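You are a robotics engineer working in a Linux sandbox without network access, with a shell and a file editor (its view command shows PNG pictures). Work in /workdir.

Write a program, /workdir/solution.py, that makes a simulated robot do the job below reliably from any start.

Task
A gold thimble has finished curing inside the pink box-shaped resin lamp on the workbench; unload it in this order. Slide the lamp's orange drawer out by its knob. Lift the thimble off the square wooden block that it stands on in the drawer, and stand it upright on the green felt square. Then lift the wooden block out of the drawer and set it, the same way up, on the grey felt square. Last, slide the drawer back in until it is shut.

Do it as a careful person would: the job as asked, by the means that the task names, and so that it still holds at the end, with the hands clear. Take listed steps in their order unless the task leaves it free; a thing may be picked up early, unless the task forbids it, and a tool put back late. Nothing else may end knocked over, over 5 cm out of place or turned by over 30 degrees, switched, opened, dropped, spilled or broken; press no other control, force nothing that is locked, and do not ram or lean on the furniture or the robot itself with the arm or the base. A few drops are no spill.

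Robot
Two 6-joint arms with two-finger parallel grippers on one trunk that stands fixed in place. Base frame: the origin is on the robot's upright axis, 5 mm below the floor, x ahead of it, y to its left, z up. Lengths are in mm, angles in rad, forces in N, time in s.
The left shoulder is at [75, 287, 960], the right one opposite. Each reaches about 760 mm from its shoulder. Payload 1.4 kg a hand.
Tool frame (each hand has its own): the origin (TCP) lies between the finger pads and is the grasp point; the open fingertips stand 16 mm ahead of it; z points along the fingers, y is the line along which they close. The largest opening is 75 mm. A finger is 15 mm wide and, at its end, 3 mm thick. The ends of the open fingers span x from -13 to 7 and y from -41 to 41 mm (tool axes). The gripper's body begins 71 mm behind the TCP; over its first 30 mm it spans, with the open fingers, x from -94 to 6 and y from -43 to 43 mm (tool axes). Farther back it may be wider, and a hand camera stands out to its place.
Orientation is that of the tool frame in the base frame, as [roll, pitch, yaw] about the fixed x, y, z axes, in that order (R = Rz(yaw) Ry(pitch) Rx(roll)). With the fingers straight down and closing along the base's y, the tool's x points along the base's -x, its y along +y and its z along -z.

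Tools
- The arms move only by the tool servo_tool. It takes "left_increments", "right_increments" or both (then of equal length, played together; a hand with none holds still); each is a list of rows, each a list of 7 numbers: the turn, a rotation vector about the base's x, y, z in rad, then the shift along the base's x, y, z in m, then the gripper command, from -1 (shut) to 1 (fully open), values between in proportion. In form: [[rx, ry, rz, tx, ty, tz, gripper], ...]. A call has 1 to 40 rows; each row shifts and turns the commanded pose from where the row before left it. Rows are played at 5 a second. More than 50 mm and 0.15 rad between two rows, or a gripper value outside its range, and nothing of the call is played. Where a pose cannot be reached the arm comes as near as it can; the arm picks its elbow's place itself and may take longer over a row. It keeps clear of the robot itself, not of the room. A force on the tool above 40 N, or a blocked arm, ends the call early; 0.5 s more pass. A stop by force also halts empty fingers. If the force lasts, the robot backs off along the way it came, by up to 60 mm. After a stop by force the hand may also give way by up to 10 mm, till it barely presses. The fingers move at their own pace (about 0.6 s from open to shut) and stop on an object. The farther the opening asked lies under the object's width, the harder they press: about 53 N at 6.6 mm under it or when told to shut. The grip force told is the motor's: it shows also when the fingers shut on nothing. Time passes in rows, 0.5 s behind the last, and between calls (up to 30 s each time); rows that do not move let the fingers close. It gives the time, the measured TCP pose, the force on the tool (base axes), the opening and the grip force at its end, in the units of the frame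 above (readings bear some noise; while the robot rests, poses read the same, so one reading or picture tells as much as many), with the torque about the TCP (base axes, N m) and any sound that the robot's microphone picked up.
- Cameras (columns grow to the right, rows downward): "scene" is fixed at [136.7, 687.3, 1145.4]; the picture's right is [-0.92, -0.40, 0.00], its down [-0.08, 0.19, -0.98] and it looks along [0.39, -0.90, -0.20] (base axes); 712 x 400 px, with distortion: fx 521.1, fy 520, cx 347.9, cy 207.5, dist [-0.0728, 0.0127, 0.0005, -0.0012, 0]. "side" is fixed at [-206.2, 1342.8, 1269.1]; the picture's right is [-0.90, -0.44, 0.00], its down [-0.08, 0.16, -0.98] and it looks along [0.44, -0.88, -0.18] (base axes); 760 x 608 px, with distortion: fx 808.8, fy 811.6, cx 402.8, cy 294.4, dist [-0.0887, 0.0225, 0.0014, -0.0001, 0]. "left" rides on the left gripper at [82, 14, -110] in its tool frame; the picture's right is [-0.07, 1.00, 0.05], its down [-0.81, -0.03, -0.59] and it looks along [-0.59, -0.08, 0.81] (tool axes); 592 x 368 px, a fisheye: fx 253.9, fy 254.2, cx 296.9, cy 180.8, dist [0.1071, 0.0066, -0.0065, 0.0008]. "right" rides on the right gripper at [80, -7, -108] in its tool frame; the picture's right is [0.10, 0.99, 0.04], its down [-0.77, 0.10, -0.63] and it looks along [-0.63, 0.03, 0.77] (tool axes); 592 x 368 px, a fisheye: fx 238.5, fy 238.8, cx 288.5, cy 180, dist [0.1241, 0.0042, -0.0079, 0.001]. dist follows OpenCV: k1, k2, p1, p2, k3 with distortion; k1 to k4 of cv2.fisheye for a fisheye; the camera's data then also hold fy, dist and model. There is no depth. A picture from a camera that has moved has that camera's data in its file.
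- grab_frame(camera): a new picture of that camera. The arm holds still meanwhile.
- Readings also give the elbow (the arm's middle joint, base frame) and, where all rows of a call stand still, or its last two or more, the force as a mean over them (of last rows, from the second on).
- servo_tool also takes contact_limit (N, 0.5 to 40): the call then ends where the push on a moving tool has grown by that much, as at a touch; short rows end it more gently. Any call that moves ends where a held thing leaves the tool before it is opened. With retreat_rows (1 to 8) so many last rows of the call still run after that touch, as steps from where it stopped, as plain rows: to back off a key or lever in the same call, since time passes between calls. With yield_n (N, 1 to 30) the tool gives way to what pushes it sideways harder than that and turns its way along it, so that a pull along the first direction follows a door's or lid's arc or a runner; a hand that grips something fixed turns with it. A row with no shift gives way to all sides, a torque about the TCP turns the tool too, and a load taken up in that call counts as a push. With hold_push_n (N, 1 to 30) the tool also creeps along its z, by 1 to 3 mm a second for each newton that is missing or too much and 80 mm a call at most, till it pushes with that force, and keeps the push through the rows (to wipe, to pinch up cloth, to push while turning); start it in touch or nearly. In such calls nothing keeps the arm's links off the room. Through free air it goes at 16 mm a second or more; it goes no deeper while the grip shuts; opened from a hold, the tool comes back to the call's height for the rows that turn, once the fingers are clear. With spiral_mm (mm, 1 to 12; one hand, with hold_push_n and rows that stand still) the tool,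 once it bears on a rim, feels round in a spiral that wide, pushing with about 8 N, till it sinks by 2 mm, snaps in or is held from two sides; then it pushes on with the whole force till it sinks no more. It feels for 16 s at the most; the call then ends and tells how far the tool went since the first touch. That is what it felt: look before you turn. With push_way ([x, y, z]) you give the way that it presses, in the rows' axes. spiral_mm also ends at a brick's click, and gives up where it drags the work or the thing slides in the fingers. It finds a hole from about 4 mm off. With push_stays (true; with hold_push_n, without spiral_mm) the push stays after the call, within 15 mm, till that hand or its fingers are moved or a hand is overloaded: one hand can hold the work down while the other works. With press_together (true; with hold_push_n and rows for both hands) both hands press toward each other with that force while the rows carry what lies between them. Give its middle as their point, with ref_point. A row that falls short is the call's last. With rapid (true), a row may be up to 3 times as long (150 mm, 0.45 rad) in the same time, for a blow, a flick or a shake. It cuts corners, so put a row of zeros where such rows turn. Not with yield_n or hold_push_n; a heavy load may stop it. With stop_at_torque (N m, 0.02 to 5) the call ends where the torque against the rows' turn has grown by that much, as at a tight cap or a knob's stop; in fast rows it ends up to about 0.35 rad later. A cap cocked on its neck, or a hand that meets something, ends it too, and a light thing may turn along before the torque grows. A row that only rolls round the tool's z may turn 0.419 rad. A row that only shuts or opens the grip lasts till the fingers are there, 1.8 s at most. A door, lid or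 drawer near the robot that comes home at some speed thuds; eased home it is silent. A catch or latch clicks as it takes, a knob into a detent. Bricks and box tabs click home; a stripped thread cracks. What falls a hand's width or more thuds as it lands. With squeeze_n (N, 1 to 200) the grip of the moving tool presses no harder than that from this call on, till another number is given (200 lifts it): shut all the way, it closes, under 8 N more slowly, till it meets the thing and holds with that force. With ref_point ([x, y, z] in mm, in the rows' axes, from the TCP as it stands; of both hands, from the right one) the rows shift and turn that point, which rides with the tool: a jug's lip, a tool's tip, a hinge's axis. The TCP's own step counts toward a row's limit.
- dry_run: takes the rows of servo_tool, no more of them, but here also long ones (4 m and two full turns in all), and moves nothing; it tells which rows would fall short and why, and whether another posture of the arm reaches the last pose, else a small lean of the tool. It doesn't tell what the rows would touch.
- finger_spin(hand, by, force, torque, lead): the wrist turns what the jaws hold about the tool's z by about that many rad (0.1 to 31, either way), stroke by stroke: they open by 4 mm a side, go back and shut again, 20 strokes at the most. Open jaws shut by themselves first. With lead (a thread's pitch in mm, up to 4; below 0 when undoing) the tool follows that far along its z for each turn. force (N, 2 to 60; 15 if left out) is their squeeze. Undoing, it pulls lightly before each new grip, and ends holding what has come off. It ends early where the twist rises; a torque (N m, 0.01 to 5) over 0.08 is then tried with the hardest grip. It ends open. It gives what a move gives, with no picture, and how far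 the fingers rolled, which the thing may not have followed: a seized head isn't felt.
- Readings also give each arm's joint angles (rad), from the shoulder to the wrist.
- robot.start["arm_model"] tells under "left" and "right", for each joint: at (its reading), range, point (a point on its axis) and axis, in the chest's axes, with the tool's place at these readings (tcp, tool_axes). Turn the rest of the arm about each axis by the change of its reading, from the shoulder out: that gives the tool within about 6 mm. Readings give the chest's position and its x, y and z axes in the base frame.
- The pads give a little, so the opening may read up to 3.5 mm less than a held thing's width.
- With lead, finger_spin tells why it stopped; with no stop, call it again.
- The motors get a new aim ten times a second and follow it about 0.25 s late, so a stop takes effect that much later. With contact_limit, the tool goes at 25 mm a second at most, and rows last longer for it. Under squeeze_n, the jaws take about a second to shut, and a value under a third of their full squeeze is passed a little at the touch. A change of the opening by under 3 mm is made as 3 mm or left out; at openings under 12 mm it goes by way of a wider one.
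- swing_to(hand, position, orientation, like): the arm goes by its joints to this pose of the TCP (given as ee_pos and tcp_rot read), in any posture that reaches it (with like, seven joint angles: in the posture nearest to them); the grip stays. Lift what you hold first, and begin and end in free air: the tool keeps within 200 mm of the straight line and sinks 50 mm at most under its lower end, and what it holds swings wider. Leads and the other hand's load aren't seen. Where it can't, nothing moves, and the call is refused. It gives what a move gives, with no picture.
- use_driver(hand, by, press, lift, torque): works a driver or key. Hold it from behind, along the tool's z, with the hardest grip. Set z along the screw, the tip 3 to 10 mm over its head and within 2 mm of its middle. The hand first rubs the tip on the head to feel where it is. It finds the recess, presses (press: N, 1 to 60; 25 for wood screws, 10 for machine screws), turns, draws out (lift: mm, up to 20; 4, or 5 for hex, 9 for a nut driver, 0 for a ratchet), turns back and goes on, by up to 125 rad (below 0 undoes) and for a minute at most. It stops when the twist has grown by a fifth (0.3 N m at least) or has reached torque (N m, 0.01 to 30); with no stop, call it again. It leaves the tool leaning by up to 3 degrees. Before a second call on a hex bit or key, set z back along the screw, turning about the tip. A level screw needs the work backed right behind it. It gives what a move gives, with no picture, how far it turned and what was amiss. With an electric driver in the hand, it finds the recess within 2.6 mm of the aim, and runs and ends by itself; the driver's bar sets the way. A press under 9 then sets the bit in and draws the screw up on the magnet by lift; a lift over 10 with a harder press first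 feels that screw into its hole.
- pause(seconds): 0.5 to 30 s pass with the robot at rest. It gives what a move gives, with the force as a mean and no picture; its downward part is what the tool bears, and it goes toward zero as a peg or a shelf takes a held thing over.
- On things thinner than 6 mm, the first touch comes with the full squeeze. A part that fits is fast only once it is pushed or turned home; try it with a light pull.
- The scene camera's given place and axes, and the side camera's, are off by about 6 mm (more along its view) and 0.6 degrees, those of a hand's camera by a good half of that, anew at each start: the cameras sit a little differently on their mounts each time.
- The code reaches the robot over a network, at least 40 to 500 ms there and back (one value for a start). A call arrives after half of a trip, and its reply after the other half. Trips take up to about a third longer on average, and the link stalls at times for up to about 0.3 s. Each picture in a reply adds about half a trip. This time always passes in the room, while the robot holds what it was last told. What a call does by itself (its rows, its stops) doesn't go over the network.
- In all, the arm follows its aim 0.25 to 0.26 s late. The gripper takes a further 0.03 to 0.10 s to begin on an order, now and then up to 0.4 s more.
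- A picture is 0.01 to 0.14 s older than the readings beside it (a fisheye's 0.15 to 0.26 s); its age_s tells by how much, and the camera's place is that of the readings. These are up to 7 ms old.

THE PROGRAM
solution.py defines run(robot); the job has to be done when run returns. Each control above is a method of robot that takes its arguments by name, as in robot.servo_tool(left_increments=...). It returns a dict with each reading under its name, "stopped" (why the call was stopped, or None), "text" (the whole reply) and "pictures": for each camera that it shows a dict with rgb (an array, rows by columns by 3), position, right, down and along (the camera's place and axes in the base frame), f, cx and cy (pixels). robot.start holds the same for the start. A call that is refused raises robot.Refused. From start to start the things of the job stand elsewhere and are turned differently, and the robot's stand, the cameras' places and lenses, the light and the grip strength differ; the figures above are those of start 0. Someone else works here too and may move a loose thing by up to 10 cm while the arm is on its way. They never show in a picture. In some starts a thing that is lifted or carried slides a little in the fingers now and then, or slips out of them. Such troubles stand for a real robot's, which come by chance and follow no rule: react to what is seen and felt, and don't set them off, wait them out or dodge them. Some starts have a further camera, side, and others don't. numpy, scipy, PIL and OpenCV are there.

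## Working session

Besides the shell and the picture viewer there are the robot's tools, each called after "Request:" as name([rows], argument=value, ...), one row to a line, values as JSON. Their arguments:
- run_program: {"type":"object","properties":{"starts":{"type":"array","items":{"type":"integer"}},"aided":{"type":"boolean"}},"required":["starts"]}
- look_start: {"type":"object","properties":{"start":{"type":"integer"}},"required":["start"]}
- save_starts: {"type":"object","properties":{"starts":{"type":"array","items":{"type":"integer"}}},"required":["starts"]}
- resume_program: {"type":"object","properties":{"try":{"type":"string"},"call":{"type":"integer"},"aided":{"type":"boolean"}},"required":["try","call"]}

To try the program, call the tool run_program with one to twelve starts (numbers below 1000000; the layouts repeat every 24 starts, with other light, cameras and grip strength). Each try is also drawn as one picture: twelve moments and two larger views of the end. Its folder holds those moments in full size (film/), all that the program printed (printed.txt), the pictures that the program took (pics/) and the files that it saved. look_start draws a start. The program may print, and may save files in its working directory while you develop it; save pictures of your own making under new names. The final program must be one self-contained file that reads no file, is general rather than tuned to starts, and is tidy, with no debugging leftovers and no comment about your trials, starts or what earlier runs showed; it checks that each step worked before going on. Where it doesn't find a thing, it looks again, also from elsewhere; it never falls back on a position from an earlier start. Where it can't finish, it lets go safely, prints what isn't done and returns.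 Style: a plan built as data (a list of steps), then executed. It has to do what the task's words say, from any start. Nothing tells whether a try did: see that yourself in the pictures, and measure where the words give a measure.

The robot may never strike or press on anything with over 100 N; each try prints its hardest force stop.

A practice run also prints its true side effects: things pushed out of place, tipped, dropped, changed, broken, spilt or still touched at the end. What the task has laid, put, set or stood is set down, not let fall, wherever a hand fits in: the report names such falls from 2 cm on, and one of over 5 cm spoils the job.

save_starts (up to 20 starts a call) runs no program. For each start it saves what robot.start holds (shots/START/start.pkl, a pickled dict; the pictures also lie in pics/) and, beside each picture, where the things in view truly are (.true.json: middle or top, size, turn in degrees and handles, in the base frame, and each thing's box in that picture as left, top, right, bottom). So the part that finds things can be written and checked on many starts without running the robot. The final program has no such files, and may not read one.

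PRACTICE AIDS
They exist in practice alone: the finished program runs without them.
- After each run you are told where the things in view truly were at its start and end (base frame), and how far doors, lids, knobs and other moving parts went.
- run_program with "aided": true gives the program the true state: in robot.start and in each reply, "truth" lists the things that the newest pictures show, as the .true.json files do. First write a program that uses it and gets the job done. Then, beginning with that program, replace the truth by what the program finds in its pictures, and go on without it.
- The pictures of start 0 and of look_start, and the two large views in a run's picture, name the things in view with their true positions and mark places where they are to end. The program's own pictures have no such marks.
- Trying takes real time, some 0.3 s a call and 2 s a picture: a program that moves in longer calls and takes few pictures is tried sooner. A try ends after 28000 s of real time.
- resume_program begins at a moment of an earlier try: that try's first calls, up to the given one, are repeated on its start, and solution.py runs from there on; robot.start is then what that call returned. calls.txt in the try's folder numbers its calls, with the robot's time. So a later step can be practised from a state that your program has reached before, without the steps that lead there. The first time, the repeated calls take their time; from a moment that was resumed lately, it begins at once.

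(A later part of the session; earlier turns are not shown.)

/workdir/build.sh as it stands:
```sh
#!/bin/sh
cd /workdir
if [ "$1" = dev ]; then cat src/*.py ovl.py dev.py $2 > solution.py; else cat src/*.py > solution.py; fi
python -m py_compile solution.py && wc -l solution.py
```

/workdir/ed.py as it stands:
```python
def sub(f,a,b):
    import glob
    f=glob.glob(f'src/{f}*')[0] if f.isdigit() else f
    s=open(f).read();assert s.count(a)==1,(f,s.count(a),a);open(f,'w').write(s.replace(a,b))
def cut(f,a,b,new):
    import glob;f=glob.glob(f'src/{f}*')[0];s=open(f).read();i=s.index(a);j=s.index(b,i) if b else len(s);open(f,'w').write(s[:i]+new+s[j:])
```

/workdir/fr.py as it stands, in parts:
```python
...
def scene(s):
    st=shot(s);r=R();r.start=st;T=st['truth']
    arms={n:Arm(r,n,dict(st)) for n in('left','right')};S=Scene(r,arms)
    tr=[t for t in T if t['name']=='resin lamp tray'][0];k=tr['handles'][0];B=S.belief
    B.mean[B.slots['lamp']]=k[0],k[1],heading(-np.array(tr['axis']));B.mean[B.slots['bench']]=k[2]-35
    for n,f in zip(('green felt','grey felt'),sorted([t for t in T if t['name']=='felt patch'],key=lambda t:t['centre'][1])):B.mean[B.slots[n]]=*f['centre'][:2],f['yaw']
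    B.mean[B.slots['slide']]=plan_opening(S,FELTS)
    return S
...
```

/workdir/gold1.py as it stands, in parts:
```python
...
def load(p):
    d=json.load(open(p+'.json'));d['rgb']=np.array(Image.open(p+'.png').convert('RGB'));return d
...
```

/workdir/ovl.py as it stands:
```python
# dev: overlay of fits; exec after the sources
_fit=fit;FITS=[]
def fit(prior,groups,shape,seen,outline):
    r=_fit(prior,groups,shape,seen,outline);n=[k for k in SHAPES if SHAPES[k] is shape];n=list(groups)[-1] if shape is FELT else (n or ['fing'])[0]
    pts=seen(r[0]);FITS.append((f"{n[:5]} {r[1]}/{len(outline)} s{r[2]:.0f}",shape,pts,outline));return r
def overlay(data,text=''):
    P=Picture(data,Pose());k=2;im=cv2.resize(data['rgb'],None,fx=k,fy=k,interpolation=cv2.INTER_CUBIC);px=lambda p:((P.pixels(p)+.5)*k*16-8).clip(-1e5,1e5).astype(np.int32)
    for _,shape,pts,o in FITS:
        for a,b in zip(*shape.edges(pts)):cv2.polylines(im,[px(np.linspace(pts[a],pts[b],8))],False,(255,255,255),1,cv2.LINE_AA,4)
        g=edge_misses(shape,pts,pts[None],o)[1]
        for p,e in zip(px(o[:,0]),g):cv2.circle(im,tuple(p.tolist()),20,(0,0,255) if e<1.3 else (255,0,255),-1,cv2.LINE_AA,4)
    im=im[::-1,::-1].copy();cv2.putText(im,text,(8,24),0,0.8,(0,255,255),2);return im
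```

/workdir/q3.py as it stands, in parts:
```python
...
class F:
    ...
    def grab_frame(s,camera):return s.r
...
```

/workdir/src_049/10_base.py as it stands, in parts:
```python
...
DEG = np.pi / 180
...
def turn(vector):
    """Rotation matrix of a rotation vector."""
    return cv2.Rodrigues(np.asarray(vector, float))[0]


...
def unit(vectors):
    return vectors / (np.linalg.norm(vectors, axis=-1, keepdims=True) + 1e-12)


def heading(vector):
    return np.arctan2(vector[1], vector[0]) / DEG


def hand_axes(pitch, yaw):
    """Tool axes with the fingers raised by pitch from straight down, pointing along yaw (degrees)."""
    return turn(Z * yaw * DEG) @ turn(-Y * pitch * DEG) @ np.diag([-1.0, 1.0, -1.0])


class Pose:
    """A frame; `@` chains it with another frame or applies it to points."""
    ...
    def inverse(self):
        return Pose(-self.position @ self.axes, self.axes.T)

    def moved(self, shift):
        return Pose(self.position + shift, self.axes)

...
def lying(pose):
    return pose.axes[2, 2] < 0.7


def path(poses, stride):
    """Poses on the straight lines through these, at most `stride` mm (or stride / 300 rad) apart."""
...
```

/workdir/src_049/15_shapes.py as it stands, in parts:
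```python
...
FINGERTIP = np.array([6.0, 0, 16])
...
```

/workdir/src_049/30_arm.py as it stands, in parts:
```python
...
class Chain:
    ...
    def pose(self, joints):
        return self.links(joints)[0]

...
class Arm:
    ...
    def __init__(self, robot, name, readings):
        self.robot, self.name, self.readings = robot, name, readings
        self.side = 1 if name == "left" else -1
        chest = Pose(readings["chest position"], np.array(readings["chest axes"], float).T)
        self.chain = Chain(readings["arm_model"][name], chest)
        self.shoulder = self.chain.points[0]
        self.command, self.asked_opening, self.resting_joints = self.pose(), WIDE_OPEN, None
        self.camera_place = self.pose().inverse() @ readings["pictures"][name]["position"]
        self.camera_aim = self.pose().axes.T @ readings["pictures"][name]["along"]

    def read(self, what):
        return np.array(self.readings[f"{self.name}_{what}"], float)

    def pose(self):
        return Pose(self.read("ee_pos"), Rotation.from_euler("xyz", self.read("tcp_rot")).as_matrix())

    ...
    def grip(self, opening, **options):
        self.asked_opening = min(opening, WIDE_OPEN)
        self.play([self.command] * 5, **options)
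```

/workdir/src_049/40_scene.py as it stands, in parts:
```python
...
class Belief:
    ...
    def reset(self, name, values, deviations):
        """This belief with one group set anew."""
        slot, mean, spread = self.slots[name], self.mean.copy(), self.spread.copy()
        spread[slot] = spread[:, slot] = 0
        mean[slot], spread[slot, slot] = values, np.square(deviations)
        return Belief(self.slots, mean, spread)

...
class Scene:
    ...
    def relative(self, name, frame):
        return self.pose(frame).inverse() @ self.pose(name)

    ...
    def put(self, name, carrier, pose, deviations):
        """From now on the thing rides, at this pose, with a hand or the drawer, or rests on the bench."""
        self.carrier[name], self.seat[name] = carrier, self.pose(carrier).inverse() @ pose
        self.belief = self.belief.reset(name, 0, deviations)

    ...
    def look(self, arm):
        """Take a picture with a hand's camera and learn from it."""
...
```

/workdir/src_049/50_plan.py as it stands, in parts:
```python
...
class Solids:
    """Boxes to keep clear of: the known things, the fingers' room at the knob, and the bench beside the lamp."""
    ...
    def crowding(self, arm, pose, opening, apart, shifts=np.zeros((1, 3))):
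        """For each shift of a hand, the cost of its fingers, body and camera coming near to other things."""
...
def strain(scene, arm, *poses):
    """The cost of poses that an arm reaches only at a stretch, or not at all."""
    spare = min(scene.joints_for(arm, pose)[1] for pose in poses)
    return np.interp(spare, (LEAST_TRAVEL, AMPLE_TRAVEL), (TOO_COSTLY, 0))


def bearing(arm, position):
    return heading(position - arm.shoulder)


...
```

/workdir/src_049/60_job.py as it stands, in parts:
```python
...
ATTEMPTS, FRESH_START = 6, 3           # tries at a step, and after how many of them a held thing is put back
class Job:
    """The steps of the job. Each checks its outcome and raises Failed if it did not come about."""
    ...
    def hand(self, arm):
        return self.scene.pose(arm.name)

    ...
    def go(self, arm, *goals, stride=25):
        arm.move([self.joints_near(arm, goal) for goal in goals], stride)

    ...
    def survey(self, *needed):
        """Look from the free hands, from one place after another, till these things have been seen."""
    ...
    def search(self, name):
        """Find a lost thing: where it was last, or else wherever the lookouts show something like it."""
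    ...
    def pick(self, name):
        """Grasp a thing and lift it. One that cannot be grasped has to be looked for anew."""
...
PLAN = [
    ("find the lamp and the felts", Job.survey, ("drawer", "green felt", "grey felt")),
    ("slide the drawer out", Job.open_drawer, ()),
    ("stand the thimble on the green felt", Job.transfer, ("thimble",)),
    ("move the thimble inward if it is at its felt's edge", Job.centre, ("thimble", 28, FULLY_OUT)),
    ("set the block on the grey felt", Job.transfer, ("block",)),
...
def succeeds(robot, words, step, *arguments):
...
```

```bash
cd /workdir
python - <<'EOF'
import pickle
s=pickle.load(open('shots/12015/start.pkl','rb'))
open('lie_head.py','w').write('\nARM_MODEL='+repr(s['arm_model'])+'\nCHEST='+repr({k:s[k] for k in ('chest position','chest axes')})+'\n')
print(s.keys())
EOF
cat > lie1.py <<'EOF'
# resumed after the thimble's slip: regrasp with the true state printed (dev only)
_close=Job.close_on
def close_on(J,arm,name):
    S=J.scene
    if name=='thimble':
        def say(w):
            o=S.robot.grab_frame(camera=arm.name);t=TR['thimble'];h=J.hand(arm);p=S.pose(name)
            print('  CLOSE',w,'tip in thimble',p.inverse()@(h@FINGERTIP),'tip over bench %.1f'%((h@FINGERTIP)[2]-S.belief['bench'][0]),'w',arm.read('grip_width'),'true',t['centre'],t['tilt'],t['turn'] if 'turn' in t else '')
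        say('before')
        try:_close(J,arm,name)
        finally:say('after')
    else:_close(J,arm,name)
Job.close_on=close_on
def _run(robot):
    robot.start=dict(robot.start,arm_model=ARM_MODEL,**CHEST)
    robot.start['pictures']={n:robot.grab_frame(camera=n)['pictures'][n] for n in ('left','right')}
    print(TR.get('thimble'))
    J=Job(robot);S=J.scene
    S.belief=S.belief.reset('slide',102,5)
    J.survey('drawer','green felt','grey felt')
    S.put('thimble','bench',Pose(np.r_[TR['thimble']['centre']]),1);S.lost.add('thimble')
    for k in range(3):
        if succeeds(robot,'t',Job.transfer,J,'thimble'):print('DONE');break
        for arm in (J.right,J.left):succeeds(robot,'clear',J.withdraw,arm,True)
EOF
./build.sh dev "lie_head.py lie1.py"
```

```text
dict_keys(['stopped', 'text', 'time', 'left_ee_pos', 'left_tcp_rot', 'left_ft_force', 'left_wrist_torque', 'left_grip_width', 'left_finger_force', 'left_joint angles', 'left_elbow', 'right_ee_pos', 'right_tcp_rot', 'right_ft_force', 'right_wrist_torque', 'right_grip_width', 'right_finger_force', 'right_joint angles', 'right_elbow', 'chest position', 'chest axes', 'pictures', 'arm_model'])
1581 solution.py
```

Request:
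resume_program(try="050_start12015", call=69, aided=true)

```text
start 12015: the program ran to its end; ended at 279 s after 86 calls; force stops 0; side effects: thimble tipped; print block was dragged, not carried; picture: runs/052_start12015/film.png
truly, at the start (base frame, mm): resin lamp tray middle [724.0, -68.0, 881.0], slid to 0.0 (shut 0.0, open 105.0); felt patch middle [452.0, -193.0, 865.0], turned -10.0 degrees; printing block middle [729.0, -68.0, 887.0], turned -94.0 degrees; felt patch middle [463.0, 72.0, 865.0], turned 73.0 degrees; resin pendant middle [441.0, -93.0, 866.0], turned -107.0 degrees; resin pendant middle [448.0, -21.0, 866.0], turned -66.0 degrees; felt flower middle [472.0, 179.0, 865.0], turned -96.0 degrees; tape cassette middle [480.0, -360.0, 870.0], turned -135.0 degrees; wooden tag middle [524.0, 259.0, 865.0], turned -108.0 degrees; chipboard tag middle [427.0, -442.0, 864.0], turned -88.0 degrees; label printer text key middle [676.0, -250.0, 914.0], slid to -0.0 (shut 0.0, open 3.0); resin lamp start key middle [716.0, -117.0, 954.0], slid to -0.0 (shut 0.0, open 3.0); label printer print key middle [671.0, -320.0, 914.0], slid to -0.0 (shut 0.0, open 3.0); glue gun dock power switch middle [673.0, 126.0, 887.0], turned to -10.0 degrees (shut -10.0, open 10.0)
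truly, at the end (base frame, mm): resin lamp tray middle [607.0, -62.0, 881.0], slid to 104.8 (shut 0.0, open 105.0); thimble middle [605.0, -187.0, 870.0], turned 82.0 degrees; felt patch middle [452.0, -193.0, 865.0], turned -10.0 degrees; printing block middle [613.0, -62.0, 887.0], turned -95.0 degrees; felt patch middle [463.0, 72.0, 865.0], turned 73.0 degrees; felt flower middle [472.0, 179.0, 865.0], turned -96.0 degrees; tape cassette middle [480.0, -360.0, 870.0], turned -135.0 degrees; wooden tag middle [524.0, 259.0, 865.0], turned -108.0 degrees; resin pendant middle [441.0, -93.0, 866.0], turned -107.0 degrees; chipboard tag middle [427.0, -442.0, 864.0], turned -88.0 degrees; resin pendant middle [448.0, -21.0, 866.0], turned -66.0 degrees; label printer text key middle [676.0, -250.0, 914.0], slid to -0.0 (shut 0.0, open 3.0); label printer print key middle [671.0, -320.0, 914.0], slid to -0.0 (shut 0.0, open 3.0); rubber stamp middle [605.0, -453.0, 897.0], turned -112.0 degrees; glue gun dock power switch middle [673.0, 126.0, 887.0], turned to -10.0 degrees (shut -10.0, open 10.0); leather patch middle [493.0, 531.0, 864.0], turned -94.0 degrees
truly, parts that move: resin lamp tray slides from 0 (shut) to 105 (open) mm: 0 at the start, 0 to 105 on the way, 104.8 at the end; label printer text key slides from 0 (shut) to 3 (open) mm: -0 at the start, -0 to -0 on the way, -0 at the end; resin lamp start key slides from 0 (shut) to 3 (open) mm: -0 at the start, -0 to -0 on the way, -0 at the end; label printer print key slides from 0 (shut) to 3 (open) mm: -0 at the start, -0 to -0 on the way, -0 at the end; glue gun dock power switch turns from -10 (shut) to 10 (open) degrees: -10 at the start, -10 to -10 on the way, -10 at the end; glue gun trigger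 slides from 0 (shut) to 9 (open) mm: -0 at the start, -0 to -0 on the way, -0 at the end; embosser crank turns from 0 (shut) to 1080 (open) degrees: 0 at the start, 0 to 0 on the way, 0 at the end; label printer lid turns from 0 (shut) to 100 (open) degrees: -0 at the start, -0 to -0 on the way, -0 at the end
```

```bash
cd /workdir && ./build.sh; grep -nE "CLOSE|Trouble|DONE|EXC|^\{|grip r" runs/052_start12015/dev.txt | cut -c1-330; grep -n -B12 -A8 "CLOSE before" runs/052_start12015/dev.txt | head -24 | cut -c1-200
```

```text
1483 solution.py
1:{'name': 'thimble', 'centre': [538.0, -162.0, 870.0], 'size': [20.0, 19.0, 22.0], 'yaw': 53.0, 'tilt': 99, 'foot_top_z': [859.0, 881.0]}
37:  CLOSE before tip in thimble [ 7.4  2.  13.7] tip over bench -0.7 w 41.6 true [538.0, -162.0, 870.0] 99 
39:  CLOSE after tip in thimble [ 6.9 -2.1 11.4] tip over bench 0.3 w 0.0 true [558.0, -177.0, 870.0] 99 
40:Trouble with 't': stopped in row 5 (right hand): the held thing left the tool; the commanded pose is now the measured one
41:  grip r (np.float64(19.0),) None 0.0 moved [ 0.  -0.1 -0.1]
78:  CLOSE before tip in thimble [ 6.9  1.6 15.8] tip over bench -0.7 w 38.7 true [558.0, -177.0, 870.0] 99 
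79:  grip r (0,) None 16.8 moved [2.6 0.4 1.4]
80:  CLOSE after tip in thimble [ 5.6 -0.  13.3] tip over bench 1.0 w 12.8 true [566.0, -181.0, 870.0] 99 
82:Trouble with 't': stopped in row 2 (right hand): the held thing left the tool; the commanded pose is now the measured one
83:  grip r (0,) None 37.7 moved [0. 0. 0.]
84:  grip r (np.float64(19.0),) None 0.1 moved [0.  0.1 0. ]
121:  CLOSE before tip in thimble [ 6.5  1.3 16.6] tip over bench -0.4 w 39.0 true [579.0, -185.0, 870.0] 99 
123:  CLOSE after tip in thimble [ 6.3 -2.2 13. ] tip over bench 0.2 w 0.0 true [605.0, -187.0, 870.0] 99 
124:Trouble with 't': stopped in row 1 (right hand): the held thing left the tool; the commanded pose is now the measured one
125:  grip r (np.float64(19.0),) None 0.2 moved [ 0.  -0.2 -0.1]
25-       true slide 105.0 lamp [640.7 -65.4 897. ] -4.6 imble [538.0, -162.0] z-3 t99 block [612.0, -63.0] z13 t0
26-       est thimble bench [ 557.2 -161.7   10.9] tilt 99 true ([538.0, -162.0], -3.0, 99)
27-  go r t149 [ 522. -151.  914.] pitch 43 yaw -41 err [ 0.6 -1.  -0.5] [ 0.8 -0.3 -0.1] F [-3.7 -1.7  0.4] w 41.6
28-  L6 r | fing 105/201 s0, drawe 222/222 s1, green 184/184 s0, lamp 28/29 s0, thimb 42/45 s2 B0.17 | jump drawe 2.7 green 1.7 lamp 3.1 thimb 4.1 | slide 104.1 lamp [652.3 -58.9  -3.6]
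29-       true slide 105.0 lamp [640.7 -65.4 897. ] -4.6 imble [538.0, -162.0] z-3 t99 block [612.0, -63.0] z13 t0
30-       est thimble bench [ 558.4 -162.1    9.4] tilt 99 true ([538.0, -162.0], -3.0, 99)
31-  go r t152 [ 530. -159.  884.] pitch 43 yaw -41 err [ 0.9 -1.8 -1.6] [ 0.3 -0.1 -0.2] F [-0.2  2.4  2.8] w 41.6
32-  L7 r | fing 114/203 s0, drawe 189/208 s0, green 229/235 s1, lamp 13/29 s0, thimb 36/41 s1 B0.14 | jump drawe 1.0 green 0.4 thimb 1.1 | slide 104.3 lamp [651.5 -58.5  -3.4]
33-       true slide 105.0 lamp [640.7 -65.4 897. ] -4.6 imble [538.0, -162.0] z-3 t99 block [612.0, -63.0] z13 t0
34-       est thimble bench [ 558.7 -162.4    8.8] tilt 99 true ([538.0, -162.0], -3.0, 99)
35-  go r t154 [ 532. -161.  876.] pitch 42 yaw -40 err [-0.3 -2.5 -0.4] [-0.1 -0.1  0. ] F [0.7 1.7 2.7] w 41.6
36-  go r t156 [ 532. -164.  870.] pitch 42 yaw -40 err [0.2 0.2 4.3] [-0.1 -0.1  0.1] F [0.9 2.6 5.8] w 41.6
37:  CLOSE before tip in thimble [ 7.4  2.  13.7] tip over bench -0.7 w 41.6 true [538.0, -162.0, 870.0] 99 
38-   !! stopped in row 5 (right hand): the held thing left the tool; the commanded pose is now the measured one {}
39-  CLOSE after tip in thimble [ 6.9 -2.1 11.4] tip over bench 0.3 w 0.0 true [558.0, -177.0, 870.0] 99 
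40-Trouble with 't': stopped in row 5 (right hand): the held thing left the tool; the commanded pose is now the measured one
41-  grip r (np.float64(19.0),) None 0.0 moved [ 0.  -0.1 -0.1]
42-  go r t164 [ 524. -154.  910.] pitch 44 yaw -39 err [-0.3 -2.1 -2. ] [-0.1  0.7  0.2] F [-1.  -2.  -2.5] w 18.9
43-  go r t168 [ 368. -245. 1045.] pitch 27 yaw 37 err [ 0.2 -0.8  1.1] [-0.1 -0.3 -0.2] F [4.3 1.  2.1] w 74.9
44-  L8 r | fing 150/197 s1, drawe 82/90 s0, green 92/92 s0, grey  57/58 s0, lamp 3/12 s0, block 21/23 s0 B0.38 | jump block 1.2 drawe 1.1 green 1.1 grey  1.8 | slide 104.4 lamp [651.9 -58.2  -3.5]
45-       true slide 104.8 lamp [641.5 -65.4 897. ] -4.6 imble [558.0, -177.0] z-3 t99 block [613.0, -63.0] z13 t0
--
66-       true slide 104.8 lamp [641.5 -65.4 897. ] -4.6 imble [558.0, -177.0] z-3 t99 block [613.0, -63.0] z13 t0
67-       est thimble bench [ 577.8 -177.4   10.5] tilt 99 true ([558.0, -177.0], -3.0, 99)
```

```bash
cd /workdir && cat > lie2.py <<'EOF'
# resumed after the thimble's slip: scan of the grasp's place along the lying thimble (dev only)
def _run(robot):
    robot.start=dict(robot.start,arm_model=ARM_MODEL,**CHEST)
    robot.start['pictures']={n:robot.grab_frame(camera=n)['pictures'][n] for n in ('left','right')}
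    J=Job(robot);S=J.scene;arm=J.right
    S.belief=S.belief.reset('slide',102,5)
    J.survey('drawer','green felt','grey felt')
    S.put('thimble','bench',Pose(np.r_[TR['thimble']['centre']]),1);S.lost.add('thimble')
    global plan_grasp
    home=None
    for pitch,z in [(42,0),(42,3),(42,5),(42,7),(30,3),(30,6),(54,3),(54,6),(42,9),(30,9),(54,9),(42,10.5),(30,12),(54,12)]:
        try:
            if 'thimble' in S.lost:J.search('thimble')
            th=S.pose('thimble');axes=hand_axes(pitch,heading(-th.axes[:,2]))
            depth=(7-6.5*abs(np.sin(pitch*DEG)))/np.cos(pitch*DEG)
            g=th.inverse()@Pose(th@(Z*z)+axes[:,2]*(depth-16),axes)
            plan_grasp=lambda *a:(arm,g)
            c0=TR['thimble']['centre']
            J.pick('thimble');h=J.hand(arm);p=S.pose('thimble')
            print('SCAN',pitch,z,'ok w',arm.read('grip_width'),'pitch %.0f'%(np.arccos(-h.axes[2,2])/DEG),'tip in thimble',p.inverse()@(h@FINGERTIP),c0,TR['thimble']['centre'],TR['thimble']['tilt'],'L',len(LOOKS)-1)
            home=J.taken_at['thimble']@S.relative('thimble','right').position if home is None else home
            J.go(arm,h.moved(home+Z*1-p.position),stride=6);arm.grip(30)
            S.put('thimble','bench',Pose(S.pose('thimble').position,th.axes),[4,4,2,2,2,10]);J.go(arm,J.hand(arm).moved(Z*50),stride=10);S.look(arm);S.lost.add('thimble')
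        except Failed as e:
            print('SCAN',pitch,z,'FAIL',e)
            succeeds(robot,'clear',J.withdraw,arm,True)
EOF
./build.sh dev "lie_head.py lie2.py"
```

```text
1583 solution.py
```

Request:
resume_program(try="050_start12015", call=69, aided=true)

```text
start 12015: the program ran to its end; ended at 729 s after 315 calls; force stops 0; side effects: thimble tipped; print block was dragged, not carried; picture: runs/053_start12015/film.png
truly, at the start (base frame, mm): resin lamp tray middle [724.0, -68.0, 881.0], slid to 0.0 (shut 0.0, open 105.0); felt patch middle [452.0, -193.0, 865.0], turned -10.0 degrees; printing block middle [729.0, -68.0, 887.0], turned -94.0 degrees; felt patch middle [463.0, 72.0, 865.0], turned 73.0 degrees; resin pendant middle [441.0, -93.0, 866.0], turned -107.0 degrees; resin pendant middle [448.0, -21.0, 866.0], turned -66.0 degrees; felt flower middle [472.0, 179.0, 865.0], turned -96.0 degrees; tape cassette middle [480.0, -360.0, 870.0], turned -135.0 degrees; wooden tag middle [524.0, 259.0, 865.0], turned -108.0 degrees; chipboard tag middle [427.0, -442.0, 864.0], turned -88.0 degrees; label printer text key middle [676.0, -250.0, 914.0], slid to -0.0 (shut 0.0, open 3.0); resin lamp start key middle [716.0, -117.0, 954.0], slid to -0.0 (shut 0.0, open 3.0); label printer print key middle [671.0, -320.0, 914.0], slid to -0.0 (shut 0.0, open 3.0); glue gun dock power switch middle [673.0, 126.0, 887.0], turned to -10.0 degrees (shut -10.0, open 10.0)
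truly, at the end (base frame, mm): resin lamp tray middle [627.0, -65.0, 881.0], slid to 101.0 (shut 0.0, open 105.0); thimble middle [549.0, -162.0, 870.0], turned 13.0 degrees; felt patch middle [452.0, -193.0, 865.0], turned -10.0 degrees; printing block middle [630.0, -64.0, 887.0], turned -92.0 degrees; felt patch middle [463.0, 72.0, 865.0], turned 73.0 degrees; tape cassette middle [480.0, -360.0, 870.0], turned -135.0 degrees; resin pendant middle [441.0, -93.0, 866.0], turned -107.0 degrees; leather patch middle [493.0, 531.0, 864.0], turned -94.0 degrees; wooden tag middle [524.0, 259.0, 865.0], turned -108.0 degrees; chipboard tag middle [427.0, -442.0, 864.0], turned -88.0 degrees; felt flower middle [472.0, 179.0, 865.0], turned -96.0 degrees; resin pendant middle [448.0, -21.0, 866.0], turned -66.0 degrees; embosser crank middle [628.0, 511.0, 921.0], turned to 0.0 degrees (shut 0.0, open 1080.0); leather patch middle [500.0, 621.0, 864.0], turned -94.0 degrees; label printer text key middle [676.0, -250.0, 914.0], slid to -0.0 (shut 0.0, open 3.0); label printer print key middle [671.0, -320.0, 914.0], slid to -0.0 (shut 0.0, open 3.0)
truly, parts that move: resin lamp tray slides from 0 (shut) to 105 (open) mm: 0 at the start, 0 to 105 on the way, 101 at the end; label printer text key slides from 0 (shut) to 3 (open) mm: -0 at the start, -0 to -0 on the way, -0 at the end; resin lamp start key slides from 0 (shut) to 3 (open) mm: -0 at the start, -0 to -0 on the way, -0 at the end; label printer print key slides from 0 (shut) to 3 (open) mm: -0 at the start, -0 to -0 on the way, -0 at the end; glue gun dock power switch turns from -10 (shut) to 10 (open) degrees: -10 at the start, -10 to -10 on the way, -10 at the end; glue gun trigger slides from 0 (shut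) to 9 (open) mm: -0 at the start, -0 to -0 on the way, -0 at the end; label printer lid turns from 0 (shut) to 100 (open) degrees: -0 at the start, -0 to -0 on the way, -0 at the end; embosser crank turns from 0 (shut) to 1080 (open) degrees: 0 at the start, 0 to 0 on the way, 0 at the end
```

```bash
cd /workdir && ./build.sh; d=$(ls -d runs/*_start12015 | tail -1); echo $d; grep -E "SCAN|EXC" $d/dev.txt | cut -c1-200
```

```text
1483 solution.py
runs/053_start12015
SCAN 42 0 ok w 18.6 pitch 41 tip in thimble [8.2 0.7 2.6] [538.0, -162.0, 870.0] [535.0, -163.0, 898.0] 99 L 8
SCAN 42 3 ok w 18.2 pitch 41 tip in thimble [7.9 1.1 3.6] [538.0, -162.0, 870.0] [535.0, -163.0, 897.0] 99 L 16
SCAN 42 5 ok w 18.6 pitch 40 tip in thimble [7.4 0.8 8.1] [540.0, -161.0, 870.0] [537.0, -161.0, 893.0] 99 L 24
SCAN 42 7 ok w 17.9 pitch 41 tip in thimble [ 6.3  1.3 11. ] [540.0, -162.0, 870.0] [537.0, -163.0, 897.0] 99 L 32
SCAN 30 3 ok w 18.6 pitch 29 tip in thimble [ 6.7 -0.3  8.7] [538.0, -162.0, 870.0] [539.0, -161.0, 902.0] 99 L 40
SCAN 30 6 ok w 18.2 pitch 29 tip in thimble [ 7.1  0.9 12.7] [537.0, -162.0, 870.0] [533.0, -163.0, 900.0] 99 L 48
SCAN 54 3 ok w 18.6 pitch 53 tip in thimble [8.  0.3 6.9] [540.0, -161.0, 870.0] [537.0, -161.0, 897.0] 99 L 56
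SCAN 54 6 ok w 18.2 pitch 53 tip in thimble [7.2 0.6 7.8] [541.0, -159.0, 870.0] [538.0, -161.0, 898.0] 99 L 64
SCAN 42 9 ok w 18.2 pitch 42 tip in thimble [ 6.6  2.  11.7] [543.0, -164.0, 870.0] [538.0, -166.0, 900.0] 99 L 72
SCAN 30 9 ok w 18.2 pitch 30 tip in thimble [ 5.7  2.  14.2] [543.0, -163.0, 870.0] [537.0, -166.0, 897.0] 99 L 80
SCAN 54 9 FAIL the right hand cannot reach there
SCAN 42 10.5 FAIL the right hand cannot reach there
SCAN 30 12 ok w 17.3 pitch 30 tip in thimble [ 5.  -0.2 13.9] [546.0, -162.0, 870.0] [545.0, -163.0, 900.0] 99 L 96
SCAN 54 12 FAIL the right hand cannot reach there
```

```bash
cd /workdir && cat > /tmp/e.py <<'EOF'
import sys; sys.path.insert(0,'/workdir')
from ed import sub
sub('50', """            too_flat = abs(""", """            over_rim = 8.5 + 4.5 * axes[:, 2] @ thing.axes[:, 2]    # held by its narrow end, it is squeezed out
            too_flat = abs(""")
sub('50', "thing @ (Z * 12) + axes", "thing @ (Z * over_rim) + axes")
sub('60', "ATTEMPTS, FRESH_START = 6, 3", "ATTEMPTS, FRESH_START = 9, 3")
EOF
python /tmp/e.py
cat > lie3.py <<'EOF'

# lay the thimble down on purpose, again and again, and recover (dev only)
_pg=plan_grasp
def plan_grasp(S,name):
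    arm,g=_pg(S,name);th=S.pose(name)
    if name=='thimble' and lying(th):
        h=th@g;ahead=unit(np.cross(h.axes[:,1],Z))
        print('EV grasp',arm.name[0],'axis %.0f'%((heading(th.axes[:,2])-bearing(arm,th.position)+180)%360-180),'dot %.2f'%g.axes[2,2],'pitch %.0f'%(np.arctan2(h.axes[:,2]@ahead,-h.axes[2,2])/DEG),'L',len(LOOKS))
    return arm,g
_pick=Job.pick
def pick(J,name):
    _pick(J,name);arm=J.scene.arms[J.scene.carrier[name]];print('EV   held w',arm.read('grip_width'),'tilt',TR['thimble']['tilt'])
Job.pick=pick
_psd=plan_set_down
def plan_set_down(S,arm,name,o,may):
    r=_psd(S,arm,name,o,may)
    if may:print('EV   lean %.0f'%(np.arccos(min(1,(r@S.relative(name,arm.name)).axes[2,2]))/DEG))
    return r
def lay(J,rg,name='thimble'):
    S=J.scene;_pick(J,name);arm=S.arms[S.carrier[name]]
    g=S.relative(arm.name,name);top=S.pose('green felt')@(Z*6);st=bearing(arm,top)-heading(np.cross(g.axes[:,1],Z));So=Solids(S)
    side=rg.choice([-80,80])
    for k in range(400):
        ax=turn(Z*(st+rg.uniform(-180,180))*DEG)@turn(g.axes[:,1]*(side if k<200 else -side)*DEG);h=Pose(top+Z*13-10*ax[:,2]*(X+Y),ax)@g
        if not strain(S,arm,h,h.moved(Z*40)) and So.crowding(arm,h,35,[name])[0]<5:break
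    J.go(arm,h.moved(Z*60),stride=20);S.look(arm);J.go(arm,h,stride=8);arm.grip(32);J.go(arm,h.moved(Z*50),stride=10)
def _run(robot):
    J=Job(robot);S=J.scene;rg=np.random.default_rng(int(robot.start['left_ee_pos'][0]*10))
    def clear():
        for arm in (J.right,J.left):succeeds(robot,'clear',J.withdraw,arm,True)
    def do(step,*a):
        for k in range(6):
            if succeeds(robot,'EV',step,J,*a):return k+1
            clear()
    do(*PLAN[0][1:2],*PLAN[0][2]);do(Job.open_drawer);do(Job.transfer,'thimble')
    for n in range(5):
        succeeds(robot,'EV lay',lay,J,rg);clear();t0=TR['thimble']['tilt']
        k=do(Job.transfer,'thimble');print('EV == from tilt',t0,'attempts',k,'tilt',TR['thimble']['tilt'])
        if not k:break
EOF
./build.sh dev lie3.py
```

```text
1594 solution.py
```

Request:
run_program(starts=[12000,12003,12007,12010], aided=true)

```text
start 12000: the program ran to its end; ended at 479 s after 300 calls; force stops 0; side effects: print block was dragged, not carried; picture: runs/054_start12000/film.png
truly, at the start (base frame, mm): resin lamp tray middle [729.0, 17.0, 884.0], slid to 0.0 (shut 0.0, open 105.0); thimble middle [735.0, 17.0, 913.0], turned -92.0 degrees; felt patch middle [470.0, -148.0, 868.0], turned 136.0 degrees; printing block middle [735.0, 17.0, 890.0], turned -92.0 degrees; felt patch middle [552.0, 174.0, 868.0], turned -103.0 degrees; resin pendant middle [443.0, 44.0, 869.0], turned -127.0 degrees; resin pendant middle [445.0, -23.0, 869.0], turned -45.0 degrees; felt flower middle [465.0, 241.0, 868.0], turned -93.0 degrees; tape cassette middle [523.0, -343.0, 873.0], turned -36.0 degrees; chipboard tag middle [443.0, -412.0, 867.0], turned -92.0 degrees; wooden tag middle [472.0,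 395.0, 868.0], turned -134.0 degrees
truly, at the end (base frame, mm): resin lamp tray middle [625.0, 20.0, 884.0], slid to 103.8 (shut 0.0, open 105.0); thimble middle [462.0, -151.0, 882.0], turned 42.0 degrees; felt patch middle [471.0, -149.0, 868.0], turned 136.0 degrees; printing block middle [631.0, 20.0, 890.0], turned -92.0 degrees; felt patch middle [552.0, 174.0, 868.0], turned -103.0 degrees; wooden tag middle [472.0, 395.0, 868.0], turned -134.0 degrees; tape cassette middle [523.0, -343.0, 873.0], turned -36.0 degrees; felt flower middle [465.0, 241.0, 868.0], turned -93.0 degrees; chipboard tag middle [443.0, -412.0, 867.0], turned -92.0 degrees; resin pendant middle [446.0, -19.0, 869.0], turned -45.0 degrees; rubber stamp middle [591.0, -376.0, 900.0], turned -115.0 degrees; leather patch middle [473.0, 605.0, 867.0], turned -92.0 degrees; resin pendant middle [443.0, 44.0, 869.0], turned -127.0 degrees; label printer print key middle [687.0, -237.0, 917.0], slid to -0.0 (shut 0.0, open 3.0); embosser crank middle [608.0, 591.0, 923.0], turned to 0.0 degrees (shut 0.0, open 1080.0); label printer text key middle [689.0, -167.0, 917.0], slid to -0.0 (shut 0.0, open 3.0)
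truly, parts that move: resin lamp tray slides from 0 (shut) to 105 (open) mm: 0 at the start, 0 to 103.8 on the way, 103.8 at the end; glue gun dock power switch turns from -10 (shut) to 10 (open) degrees: -10 at the start, -10 to -10 on the way, -10 at the end; glue gun trigger slides from 0 (shut) to 9 (open) mm: -0 at the start, -0 to -0 on the way, -0 at the end; label printer print key slides from 0 (shut) to 3 (open) mm: -0 at the start, -0 to -0 on the way, -0 at the end; label printer text key slides from 0 (shut) to 3 (open) mm: -0 at the start, -0 to -0 on the way, -0 at the end; resin lamp start key slides from 0 (shut) to 3 (open) mm: -0 at the start, -0 to -0 on the way, -0 at the end; embosser crank turns from 0 (shut) to 1080 (open) degrees: 0 at the start, 0 to 0 on the way, 0 at the end

start 12003: the program ran to its end; ended at 462 s after 296 calls; force stops 0; side effects: print block was dragged, not carried; picture: runs/054_start12003/film.png
truly, at the start (base frame, mm): resin lamp tray middle [701.0, -37.0, 881.0], slid to 0.0 (shut 0.0, open 105.0); felt patch middle [412.0, -173.0, 865.0], turned 43.0 degrees; printing block middle [706.0, -37.0, 887.0], turned -89.0 degrees; felt patch middle [502.0, 70.0, 865.0], turned 30.0 degrees; resin pendant middle [436.0, -85.0, 866.0], turned -89.0 degrees; felt flower middle [421.0, 168.0, 865.0], turned -90.0 degrees; resin pendant middle [416.0, -18.0, 866.0], turned -76.0 degrees; wooden tag middle [438.0, 241.0, 865.0], turned -92.0 degrees; tape cassette middle [513.0, -321.0, 870.0], turned -72.0 degrees; glue gun dock power switch middle [632.0, 152.0, 887.0], turned to -10.0 degrees (shut -10.0, open 10.0); label printer text key middle [669.0, -223.0, 914.0], slid to -0.0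 (shut 0.0, open 3.0); chipboard tag middle [489.0, -495.0, 864.0], turned -87.0 degrees; label printer print key middle [671.0, -293.0, 914.0], slid to -0.0 (shut 0.0, open 3.0); resin lamp start key middle [697.0, -87.0, 954.0], slid to -0.0 (shut 0.0, open 3.0); glue gun trigger middle [682.0, 183.0, 962.0], slid to -0.0 (shut 0.0, open 9.0)
truly, at the end (base frame, mm): resin lamp tray middle [600.0, -39.0, 881.0], slid to 101.0 (shut 0.0, open 105.0); thimble middle [411.0, -171.0, 878.0], turned -109.0 degrees; felt patch middle [414.0, -171.0, 865.0], turned 43.0 degrees; printing block middle [607.0, -42.0, 887.0], turned -90.0 degrees; felt patch middle [502.0, 70.0, 865.0], turned 30.0 degrees; tape cassette middle [513.0, -321.0, 870.0], turned -72.0 degrees; wooden tag middle [438.0, 241.0, 865.0], turned -92.0 degrees; leather patch middle [416.0, 538.0, 864.0], turned -89.0 degrees; resin pendant middle [436.0, -85.0, 866.0], turned -89.0 degrees; embosser crank middle [552.0, 530.0, 920.0], turned to 0.0 degrees (shut 0.0, open 1080.0); felt flower middle [421.0, 168.0, 865.0], turned -90.0 degrees; resin pendant middle [416.0, -18.0, 866.0], turned -76.0 degrees; leather patch middle [414.0, 628.0, 864.0], turned -89.0 degrees; label printer text key middle [669.0, -223.0, 914.0], slid to -0.0 (shut 0.0, open 3.0); label printer print key middle [671.0, -293.0, 914.0], slid to -0.0 (shut 0.0, open 3.0); chipboard tag middle [489.0, -495.0, 864.0], turned -87.0 degrees
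truly, parts that move: resin lamp tray slides from 0 (shut) to 105 (open) mm: 0 at the start, 0 to 101 on the way, 101 at the end; glue gun dock power switch turns from -10 (shut) to 10 (open) degrees: -10 at the start, -10 to -10 on the way, -10 at the end; label printer text key slides from 0 (shut) to 3 (open) mm: -0 at the start, -0 to -0 on the way, -0 at the end; label printer print key slides from 0 (shut) to 3 (open) mm: -0 at the start, -0 to -0 on the way, -0 at the end; resin lamp start key slides from 0 (shut) to 3 (open) mm: -0 at the start, -0 to -0 on the way, -0 at the end; glue gun trigger slides from 0 (shut) to 9 (open) mm: -0 at the start, -0 to -0 on the way, -0 at the end; embosser crank turns from 0 (shut) to 1080 (open) degrees: 0 at the start, 0 to 0 on the way, 0 at the end; embosser roller turns from 0 (shut) to 360 (open) degrees: 0 at the start, 0 to 0 on the way, 0 at the end

start 12007: the program ran to its end; ended at 345 s after 231 calls; force stops 0; side effects: print block was dragged, not carried; picture: runs/054_start12007/film.png
truly, at the start (base frame, mm): resin lamp tray middle [724.0, 45.0, 873.0], slid to 0.0 (shut 0.0, open 105.0); felt patch middle [451.0, -162.0, 857.0], turned -108.0 degrees; printing block middle [730.0, 45.0, 879.0], turned -89.0 degrees; felt patch middle [508.0, 184.0, 857.0], turned 177.0 degrees; resin pendant middle [447.0, 65.0, 857.0], turned -125.0 degrees; felt flower middle [443.0, 260.0, 856.0], turned -88.0 degrees; wooden tag middle [429.0, 304.0, 856.0], turned -83.0 degrees; resin pendant middle [460.0, -3.0, 857.0], turned -137.0 degrees; chipboard tag middle [463.0, -413.0, 855.0], turned -100.0 degrees; glue gun dock power switch middle [657.0, 234.0, 878.0], turned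 to -10.0 degrees (shut -10.0, open 10.0); tape cassette middle [587.0, -283.0, 862.0], turned -115.0 degrees; glue gun trigger middle [707.0, 264.0, 953.0], slid to -0.0 (shut 0.0, open 9.0)
truly, at the end (base frame, mm): resin lamp tray middle [624.0, 43.0, 873.0], slid to 100.1 (shut 0.0, open 105.0); thimble middle [454.0, -159.0, 871.0], turned -136.0 degrees; felt patch middle [450.0, -162.0, 857.0], turned -108.0 degrees; printing block middle [630.0, 43.0, 879.0], turned -89.0 degrees; felt patch middle [508.0, 184.0, 857.0], turned 177.0 degrees; felt flower middle [443.0, 260.0, 856.0], turned -88.0 degrees; wooden tag middle [429.0, 304.0, 856.0], turned -83.0 degrees; tape cassette middle [587.0, -283.0, 862.0], turned -115.0 degrees; resin pendant middle [447.0, 65.0, 857.0], turned -125.0 degrees; chipboard tag middle [463.0, -413.0, 855.0], turned -100.0 degrees; resin pendant middle [460.0, -3.0, 857.0], turned -137.0 degrees; rubber stamp middle [573.0, -428.0, 889.0], turned -141.0 degrees; glue gun dock power switch middle [657.0, 234.0, 878.0], turned to -10.0 degrees (shut -10.0, open 10.0); label printer print key middle [693.0, -211.0, 905.0], slid to -0.0 (shut 0.0, open 3.0); label printer text key middle [692.0, -141.0, 905.0], slid to -0.0 (shut 0.0, open 3.0); glue gun trigger middle [707.0, 264.0, 953.0], slid to -0.0 (shut 0.0, open 9.0)
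truly, parts that move: resin lamp tray slides from 0 (shut) to 105 (open) mm: 0 at the start, 0 to 100.2 on the way, 100.1 at the end; glue gun dock power switch turns from -10 (shut) to 10 (open) degrees: -10 at the start, -10 to -10 on the way, -10 at the end; glue gun trigger slides from 0 (shut) to 9 (open) mm: -0 at the start, -0 to -0 on the way, -0 at the end; resin lamp start key slides from 0 (shut) to 3 (open) mm: -0 at the start, -0 to -0 on the way, -0 at the end; label printer print key slides from 0 (shut) to 3 (open) mm: -0 at the start, -0 to -0 on the way, -0 at the end; label printer text key slides from 0 (shut) to 3 (open) mm: -0 at the start, -0 to -0 on the way, -0 at the end; embosser crank turns from 0 (shut) to 1080 (open) degrees: 0 at the start, 0 to 0 on the way, 0 at the end

start 12010: the program ran to its end; ended at 332 s after 211 calls; force stops 0; side effects: print block was dragged, not carried; picture: runs/054_start12010/film.png
truly, at the start (base frame, mm): resin lamp tray middle [733.0, 90.0, 880.0], slid to 0.0 (shut 0.0, open 105.0); felt patch middle [500.0, -93.0, 864.0], turned 39.0 degrees; felt patch middle [526.0, 288.0, 864.0], turned 74.0 degrees; felt flower middle [428.0, 268.0, 863.0], turned -83.0 degrees; resin pendant middle [450.0, 85.0, 864.0], turned -122.0 degrees; resin pendant middle [455.0, 9.0, 864.0], turned -90.0 degrees; wooden tag middle [440.0, 435.0, 863.0], turned -121.0 degrees; chipboard tag middle [507.0, -360.0, 862.0], turned -79.0 degrees; glue gun dock power switch middle [647.0, 271.0, 885.0], turned to -10.0 degrees (shut -10.0, open 10.0); glue gun trigger middle [694.0, 307.0, 960.0], slid to -0.0 (shut 0.0, open 9.0); tape cassette middle [636.0, -257.0, 869.0], turned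 -129.0 degrees
truly, at the end (base frame, mm): resin lamp tray middle [632.0, 78.0, 880.0], slid to 101.5 (shut 0.0, open 105.0); thimble middle [503.0, -90.0, 878.0], turned -101.0 degrees; felt patch middle [500.0, -93.0, 864.0], turned 39.0 degrees; printing block middle [637.0, 79.0, 886.0], turned -84.0 degrees; felt patch middle [526.0, 288.0, 864.0], turned 74.0 degrees; felt flower middle [428.0, 268.0, 863.0], turned -83.0 degrees; resin pendant middle [450.0, 85.0, 864.0], turned -122.0 degrees; chipboard tag middle [507.0, -360.0, 862.0], turned -79.0 degrees; wooden tag middle [440.0, 435.0, 863.0], turned -121.0 degrees; rubber stamp middle [603.0, -362.0, 896.0], turned -111.0 degrees; resin pendant middle [455.0, 9.0, 864.0], turned -90.0 degrees; tape cassette middle [636.0, -257.0, 869.0], turned -129.0 degrees; glue gun dock power switch middle [647.0, 271.0, 885.0], turned to -10.0 degrees (shut -10.0, open 10.0); glue gun trigger middle [694.0, 307.0, 960.0], slid to -0.0 (shut 0.0, open 9.0); glue gun middle [718.0, 310.0, 950.0], turned -84.0 degrees; glue gun dock middle [689.0, 306.0, 881.0], turned -84.0 degrees
truly, parts that move: resin lamp tray slides from 0 (shut) to 105 (open) mm: 0 at the start, 0 to 101.5 on the way, 101.5 at the end; glue gun dock power switch turns from -10 (shut) to 10 (open) degrees: -10 at the start, -10 to -10 on the way, -10 at the end; glue gun trigger slides from 0 (shut) to 9 (open) mm: -0 at the start, -0 to -0 on the way, -0 at the end; embosser crank turns from 0 (shut) to 1080 (open) degrees: 0 at the start, 0 to 0 on the way, 0 at the end; label printer text key slides from 0 (shut) to 3 (open) mm: -0 at the start, -0 to -0 on the way, -0 at the end; label printer print key slides from 0 (shut) to 3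 (open) mm: -0 at the start, -0 to -0 on the way, -0 at the end; resin lamp start key slides from 0 (shut) to 3 (open) mm: -0 at the start, -0 to -0 on the way, -0 at the end; label printer lid turns from 0 (shut) to 100 (open) degrees: -0 at the start, -0 to -0 on the way, -0 at the end
```

```bash
cd /workdir && ./build.sh; cat > ev.sh <<'EOF'
for d in runs/$1_*; do echo $d; grep -E "EV|EXC" $d/dev.txt | sed -e 's/^EV *//' -e "s/Trouble with 'EV'/T/" -e 's/; the commanded.*//' -e 's/stopped in row//' | tr '\n' ';' | sed 's/\(== [^;]*\);/\1\n/g'; echo; done
EOF
n=$(ls runs | tail -1 | cut -c1-3); sh ev.sh $n
```

```text
1484 solution.py
runs/054_start12000
held w 17.4 tilt 1;lean 10;Trouble with 'EV lay': the right hand cannot reach there;lean 0;== from tilt 1 attempts 1 tilt 0
Trouble with 'EV lay': the right hand cannot reach there;lean 0;== from tilt 1 attempts 1 tilt 0
grasp r axis 138 dot -0.57 pitch 44 L 58;held w 19.7 tilt 99;lean 15;== from tilt 100 attempts 1 tilt 0
held w 17.1 tilt 0;lean 0;== from tilt 0 attempts 1 tilt 0
grasp r axis 121 dot -0.45 pitch -36 L 99;held w 19.1 tilt 100;lean 15;== from tilt 100 attempts 1 tilt 0

runs/054_start12003
held w 16.8 tilt 0;lean 0;Trouble with 'EV lay':  4 (right hand): the held thing left the tool;held w 16.8 tilt 0;lean 0;== from tilt 0 attempts 1 tilt 0
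Trouble with 'EV lay': the right hand cannot reach there;lean 0;== from tilt 1 attempts 1 tilt 0
grasp r axis 121 dot -0.45 pitch -36 L 65;held w 17.7 tilt 99;lean 15;== from tilt 99 attempts 1 tilt 0
Trouble with 'EV lay':  3 (right hand): the held thing left the tool;held w 15.4 tilt 1;lean 0;== from tilt 0 attempts 1 tilt 0
grasp r axis 101 dot -0.45 pitch -36 L 101;held w 16.8 tilt 100;lean 15;== from tilt 99 attempts 1 tilt 0

runs/054_start12007
held w 14.8 tilt 1;lean 5;Trouble with 'EV lay': the right hand cannot reach there;lean 0;== from tilt 0 attempts 1 tilt 0
grasp r axis -78 dot -0.19 pitch -20 L 48;held w 16.2 tilt 98;lean 30;== from tilt 98 attempts 1 tilt 0
Trouble with 'EV lay': the right hand cannot reach there;lean 0;== from tilt 0 attempts 1 tilt 0
Trouble with 'EV lay': the right hand cannot reach there;lean 0;== from tilt 0 attempts 1 tilt 0
Trouble with 'EV lay': the right hand cannot reach there;lean 0;== from tilt 0 attempts 1 tilt 0

runs/054_start12010
held w 16.1 tilt 0;lean 0;Trouble with 'EV lay': the right hand cannot reach there;lean 0;== from tilt 1 attempts 1 tilt 0
Trouble with 'EV lay': the right hand cannot reach there;lean 0;== from tilt 1 attempts 1 tilt 0
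Trouble with 'EV lay': the right hand cannot reach there;lean 0;== from tilt 1 attempts 1 tilt 0
Trouble with 'EV lay': the right hand cannot reach there;lean 0;== from tilt 0 attempts 1 tilt 0
Trouble with 'EV lay': the right hand cannot reach there;lean 0;== from tilt 1 attempts 1 tilt 0
```

```bash
cd /workdir && grep -n -B9 "EV lay': stopped" runs/054_start12003/dev.txt | grep -v "true slide" | cut -c1-170; grep -n -B14 "held w 14.8" runs/054_start12007/dev.txt | grep -v "true slide" | cut -c1-170; grep -n -B3 "EV lay" runs/054_start12010/dev.txt | head -4 | cut -c1-170
```

```text
105-  go r t91 [ 404. -179.  920.] pitch 34 yaw 18 err [-0.9  0.3  0.5] [ 0.1  0.1 -0.1] F [-0.1 -0.4  2.4] w 40.3
106-  L29 r | fing 133/229 s0, drawe 69/72 s0, green 163/166 s0, grey  65/69 s0, thimb 22/37 s0 B0.11 | jump drawe 0.6 green 0.4 grey  0.5 thimb 0.5 | slide 100.5 lamp [6
108-       est thimble bench [ 427.  -166.5    6.4] tilt 1 true ([412.0, -174.0], 6.0, 0)
109-  go r t93 [ 412. -177.  891.] pitch 34 yaw 18 err [ 0.2 -0.8  0.2] [ 0.  -0.1 -0.2] F [ 0.  -0.2  2.2] w 40.3
110-  L30 r | fing 147/230 s0, drawe 22/22 s0, green 172/185 s0, grey  66/72 s0, thimb 24/49 s0 B0.10 | jump drawe 0.9 green 0.5 grey  0.8 | slide 100.3 lamp [641.2 -28.3
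112-  go r t95 [ 414. -177.  884.] pitch 34 yaw 18 err [-0.4  0.1  0. ] [-0.2  0.1 -0.1] F [-0.9 -0.8  2. ] w 40.3
113-   !! stopped in row 4 (right hand): the held thing left the tool; the commanded pose is now the measured one {}
114:Trouble with 'EV lay': stopped in row 4 (right hand): the held thing left the tool; the commanded pose is now the measured one
--
332-  L75 r | fing 139/224 s0, drawe 77/81 s0, green 168/169 s0, grey  66/70 s0, thimb 28/44 s0 B0.10 | jump drawe 1.4 green 1.0 grey  1.5 thimb 0.6 | slide 102.8 lamp [6
334-       est thimble bench [ 427.9 -169.3    5.2] tilt 1 true ([416.0, -174.0], 6.0, 0)
335-  go r t301 [ 415. -176.  890.] pitch 34 yaw 18 err [ 0.9 -0.7  0.4] [-0.1  0.4  0. ] F [ 1.3 -1.2  2.1] w 39.4
336-  L76 r | fing 147/234 s0, drawe 25/25 s0, green 168/184 s0, grey  68/73 s0, thimb 33/45 s0 B0.10 | jump drawe 0.4 green 0.5 grey  0.8 thimb 0.3 | slide 102.8 lamp [6
338-       est thimble bench [ 427.9 -169.1    5.2] tilt 1 true ([416.0, -174.0], 6.0, 0)
339-  go r t303 [ 416. -175.  882.] pitch 34 yaw 18 err [ 1.  -0.4  0.9] [-0.   0.4  0.1] F [-1.5 -0.9  2. ] w 39.4
340-   !! stopped in row 3 (right hand): the held thing left the tool; the commanded pose is now the measured one {}
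341:Trouble with 'EV lay': stopped in row 3 (right hand): the held thing left the tool; the commanded pose is now the measured one
63-  go r t60 [612.  47. 964.] pitch 54 yaw 29 err [ 2.  -0.3  0.5] [ 0.3 -0.3  0.1] F [-10.2  -6.2  -3.2] w 40.3
64-  L20 r | fing 110/183 s0, drawe 172/246 s5, grey  49/49 s9, lamp 38/40 s5, thimb 22/22 s0 B0.28 | jump drawe 3.5 grey  4.8 lamp 5.7 thimb 3.9 | slide 98.7 lamp [657.8
66-  go r t62 [622.  51. 935.] pitch 55 yaw 28 err [-1.7 -0.3 -2.1] [-0.1  0.5  0.2] F [-4.1 -2.   0. ] w 40.3
67-  L21 r | fing 79/205 s0, drawe 242/345 s2, grey  41/41 s0, lamp 35/43 s4 B0.23 | jump drawe 1.0 grey  1.3 lamp 0.6 | slide 99.4 lamp [657.1  20.8  -0.8]
69-  go r t63 [624.  51. 927.] pitch 55 yaw 28 err [-0.8 -1.7 -4.2] [-0.2  0.4  0. ] F [-12.9  -7.7  -0.9] w 40.3
70-  go r t64 [624.  51. 927.] pitch 55 yaw 28 err [-0.6  1.  -0.9] [-0.1  0.1  0.1] F [1.3 0.  1.2] w 40.3
71-  grip r (0,) None 16.4 moved [0.3 0.3 0.5]
72-  go r t69 [623.  52. 961.] pitch 55 yaw 28 err [ 0.  -1.   0.3] [-0.1 -0.   0. ] F [-7.5 -5.  -1.4] w 14.8
73-  L22 r | drawe 147/234 s7, grey  43/43 s2, lamp 0/21 s0, block 36/48 s1 B0.32 | jump block 3.7 drawe 2.8 grey  2.3 | slide 99.5 lamp [657.7  22.9  -0.5]
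75-       est thimble right [632.9  17.9  68.2] tilt 0 true ([628.0, 41.0], 71.0, 1)
76:EV   held w 14.8 tilt 1
128-  L34 r | drawe 71/71 s0, green 192/192 s1, grey  59/59 s0, thimb 32/32 s1 B0.20 | jump drawe 2.3 green 2.1 grey  2.4 thimb 2.5 | slide 100.1 lamp [661.9  84.6   6.3]
129-       true slide 101.5 lamp [662.9  82.2 896. ] 6.3 imble [499.0, -93.0] z35 t1 block [637.0, 79.0] z13 t0
130-       est thimble right [498.3 -92.   35.6] tilt 2 true ([499.0, -93.0], 35.0, 1)
131:Trouble with 'EV lay': the right hand cannot reach there
```

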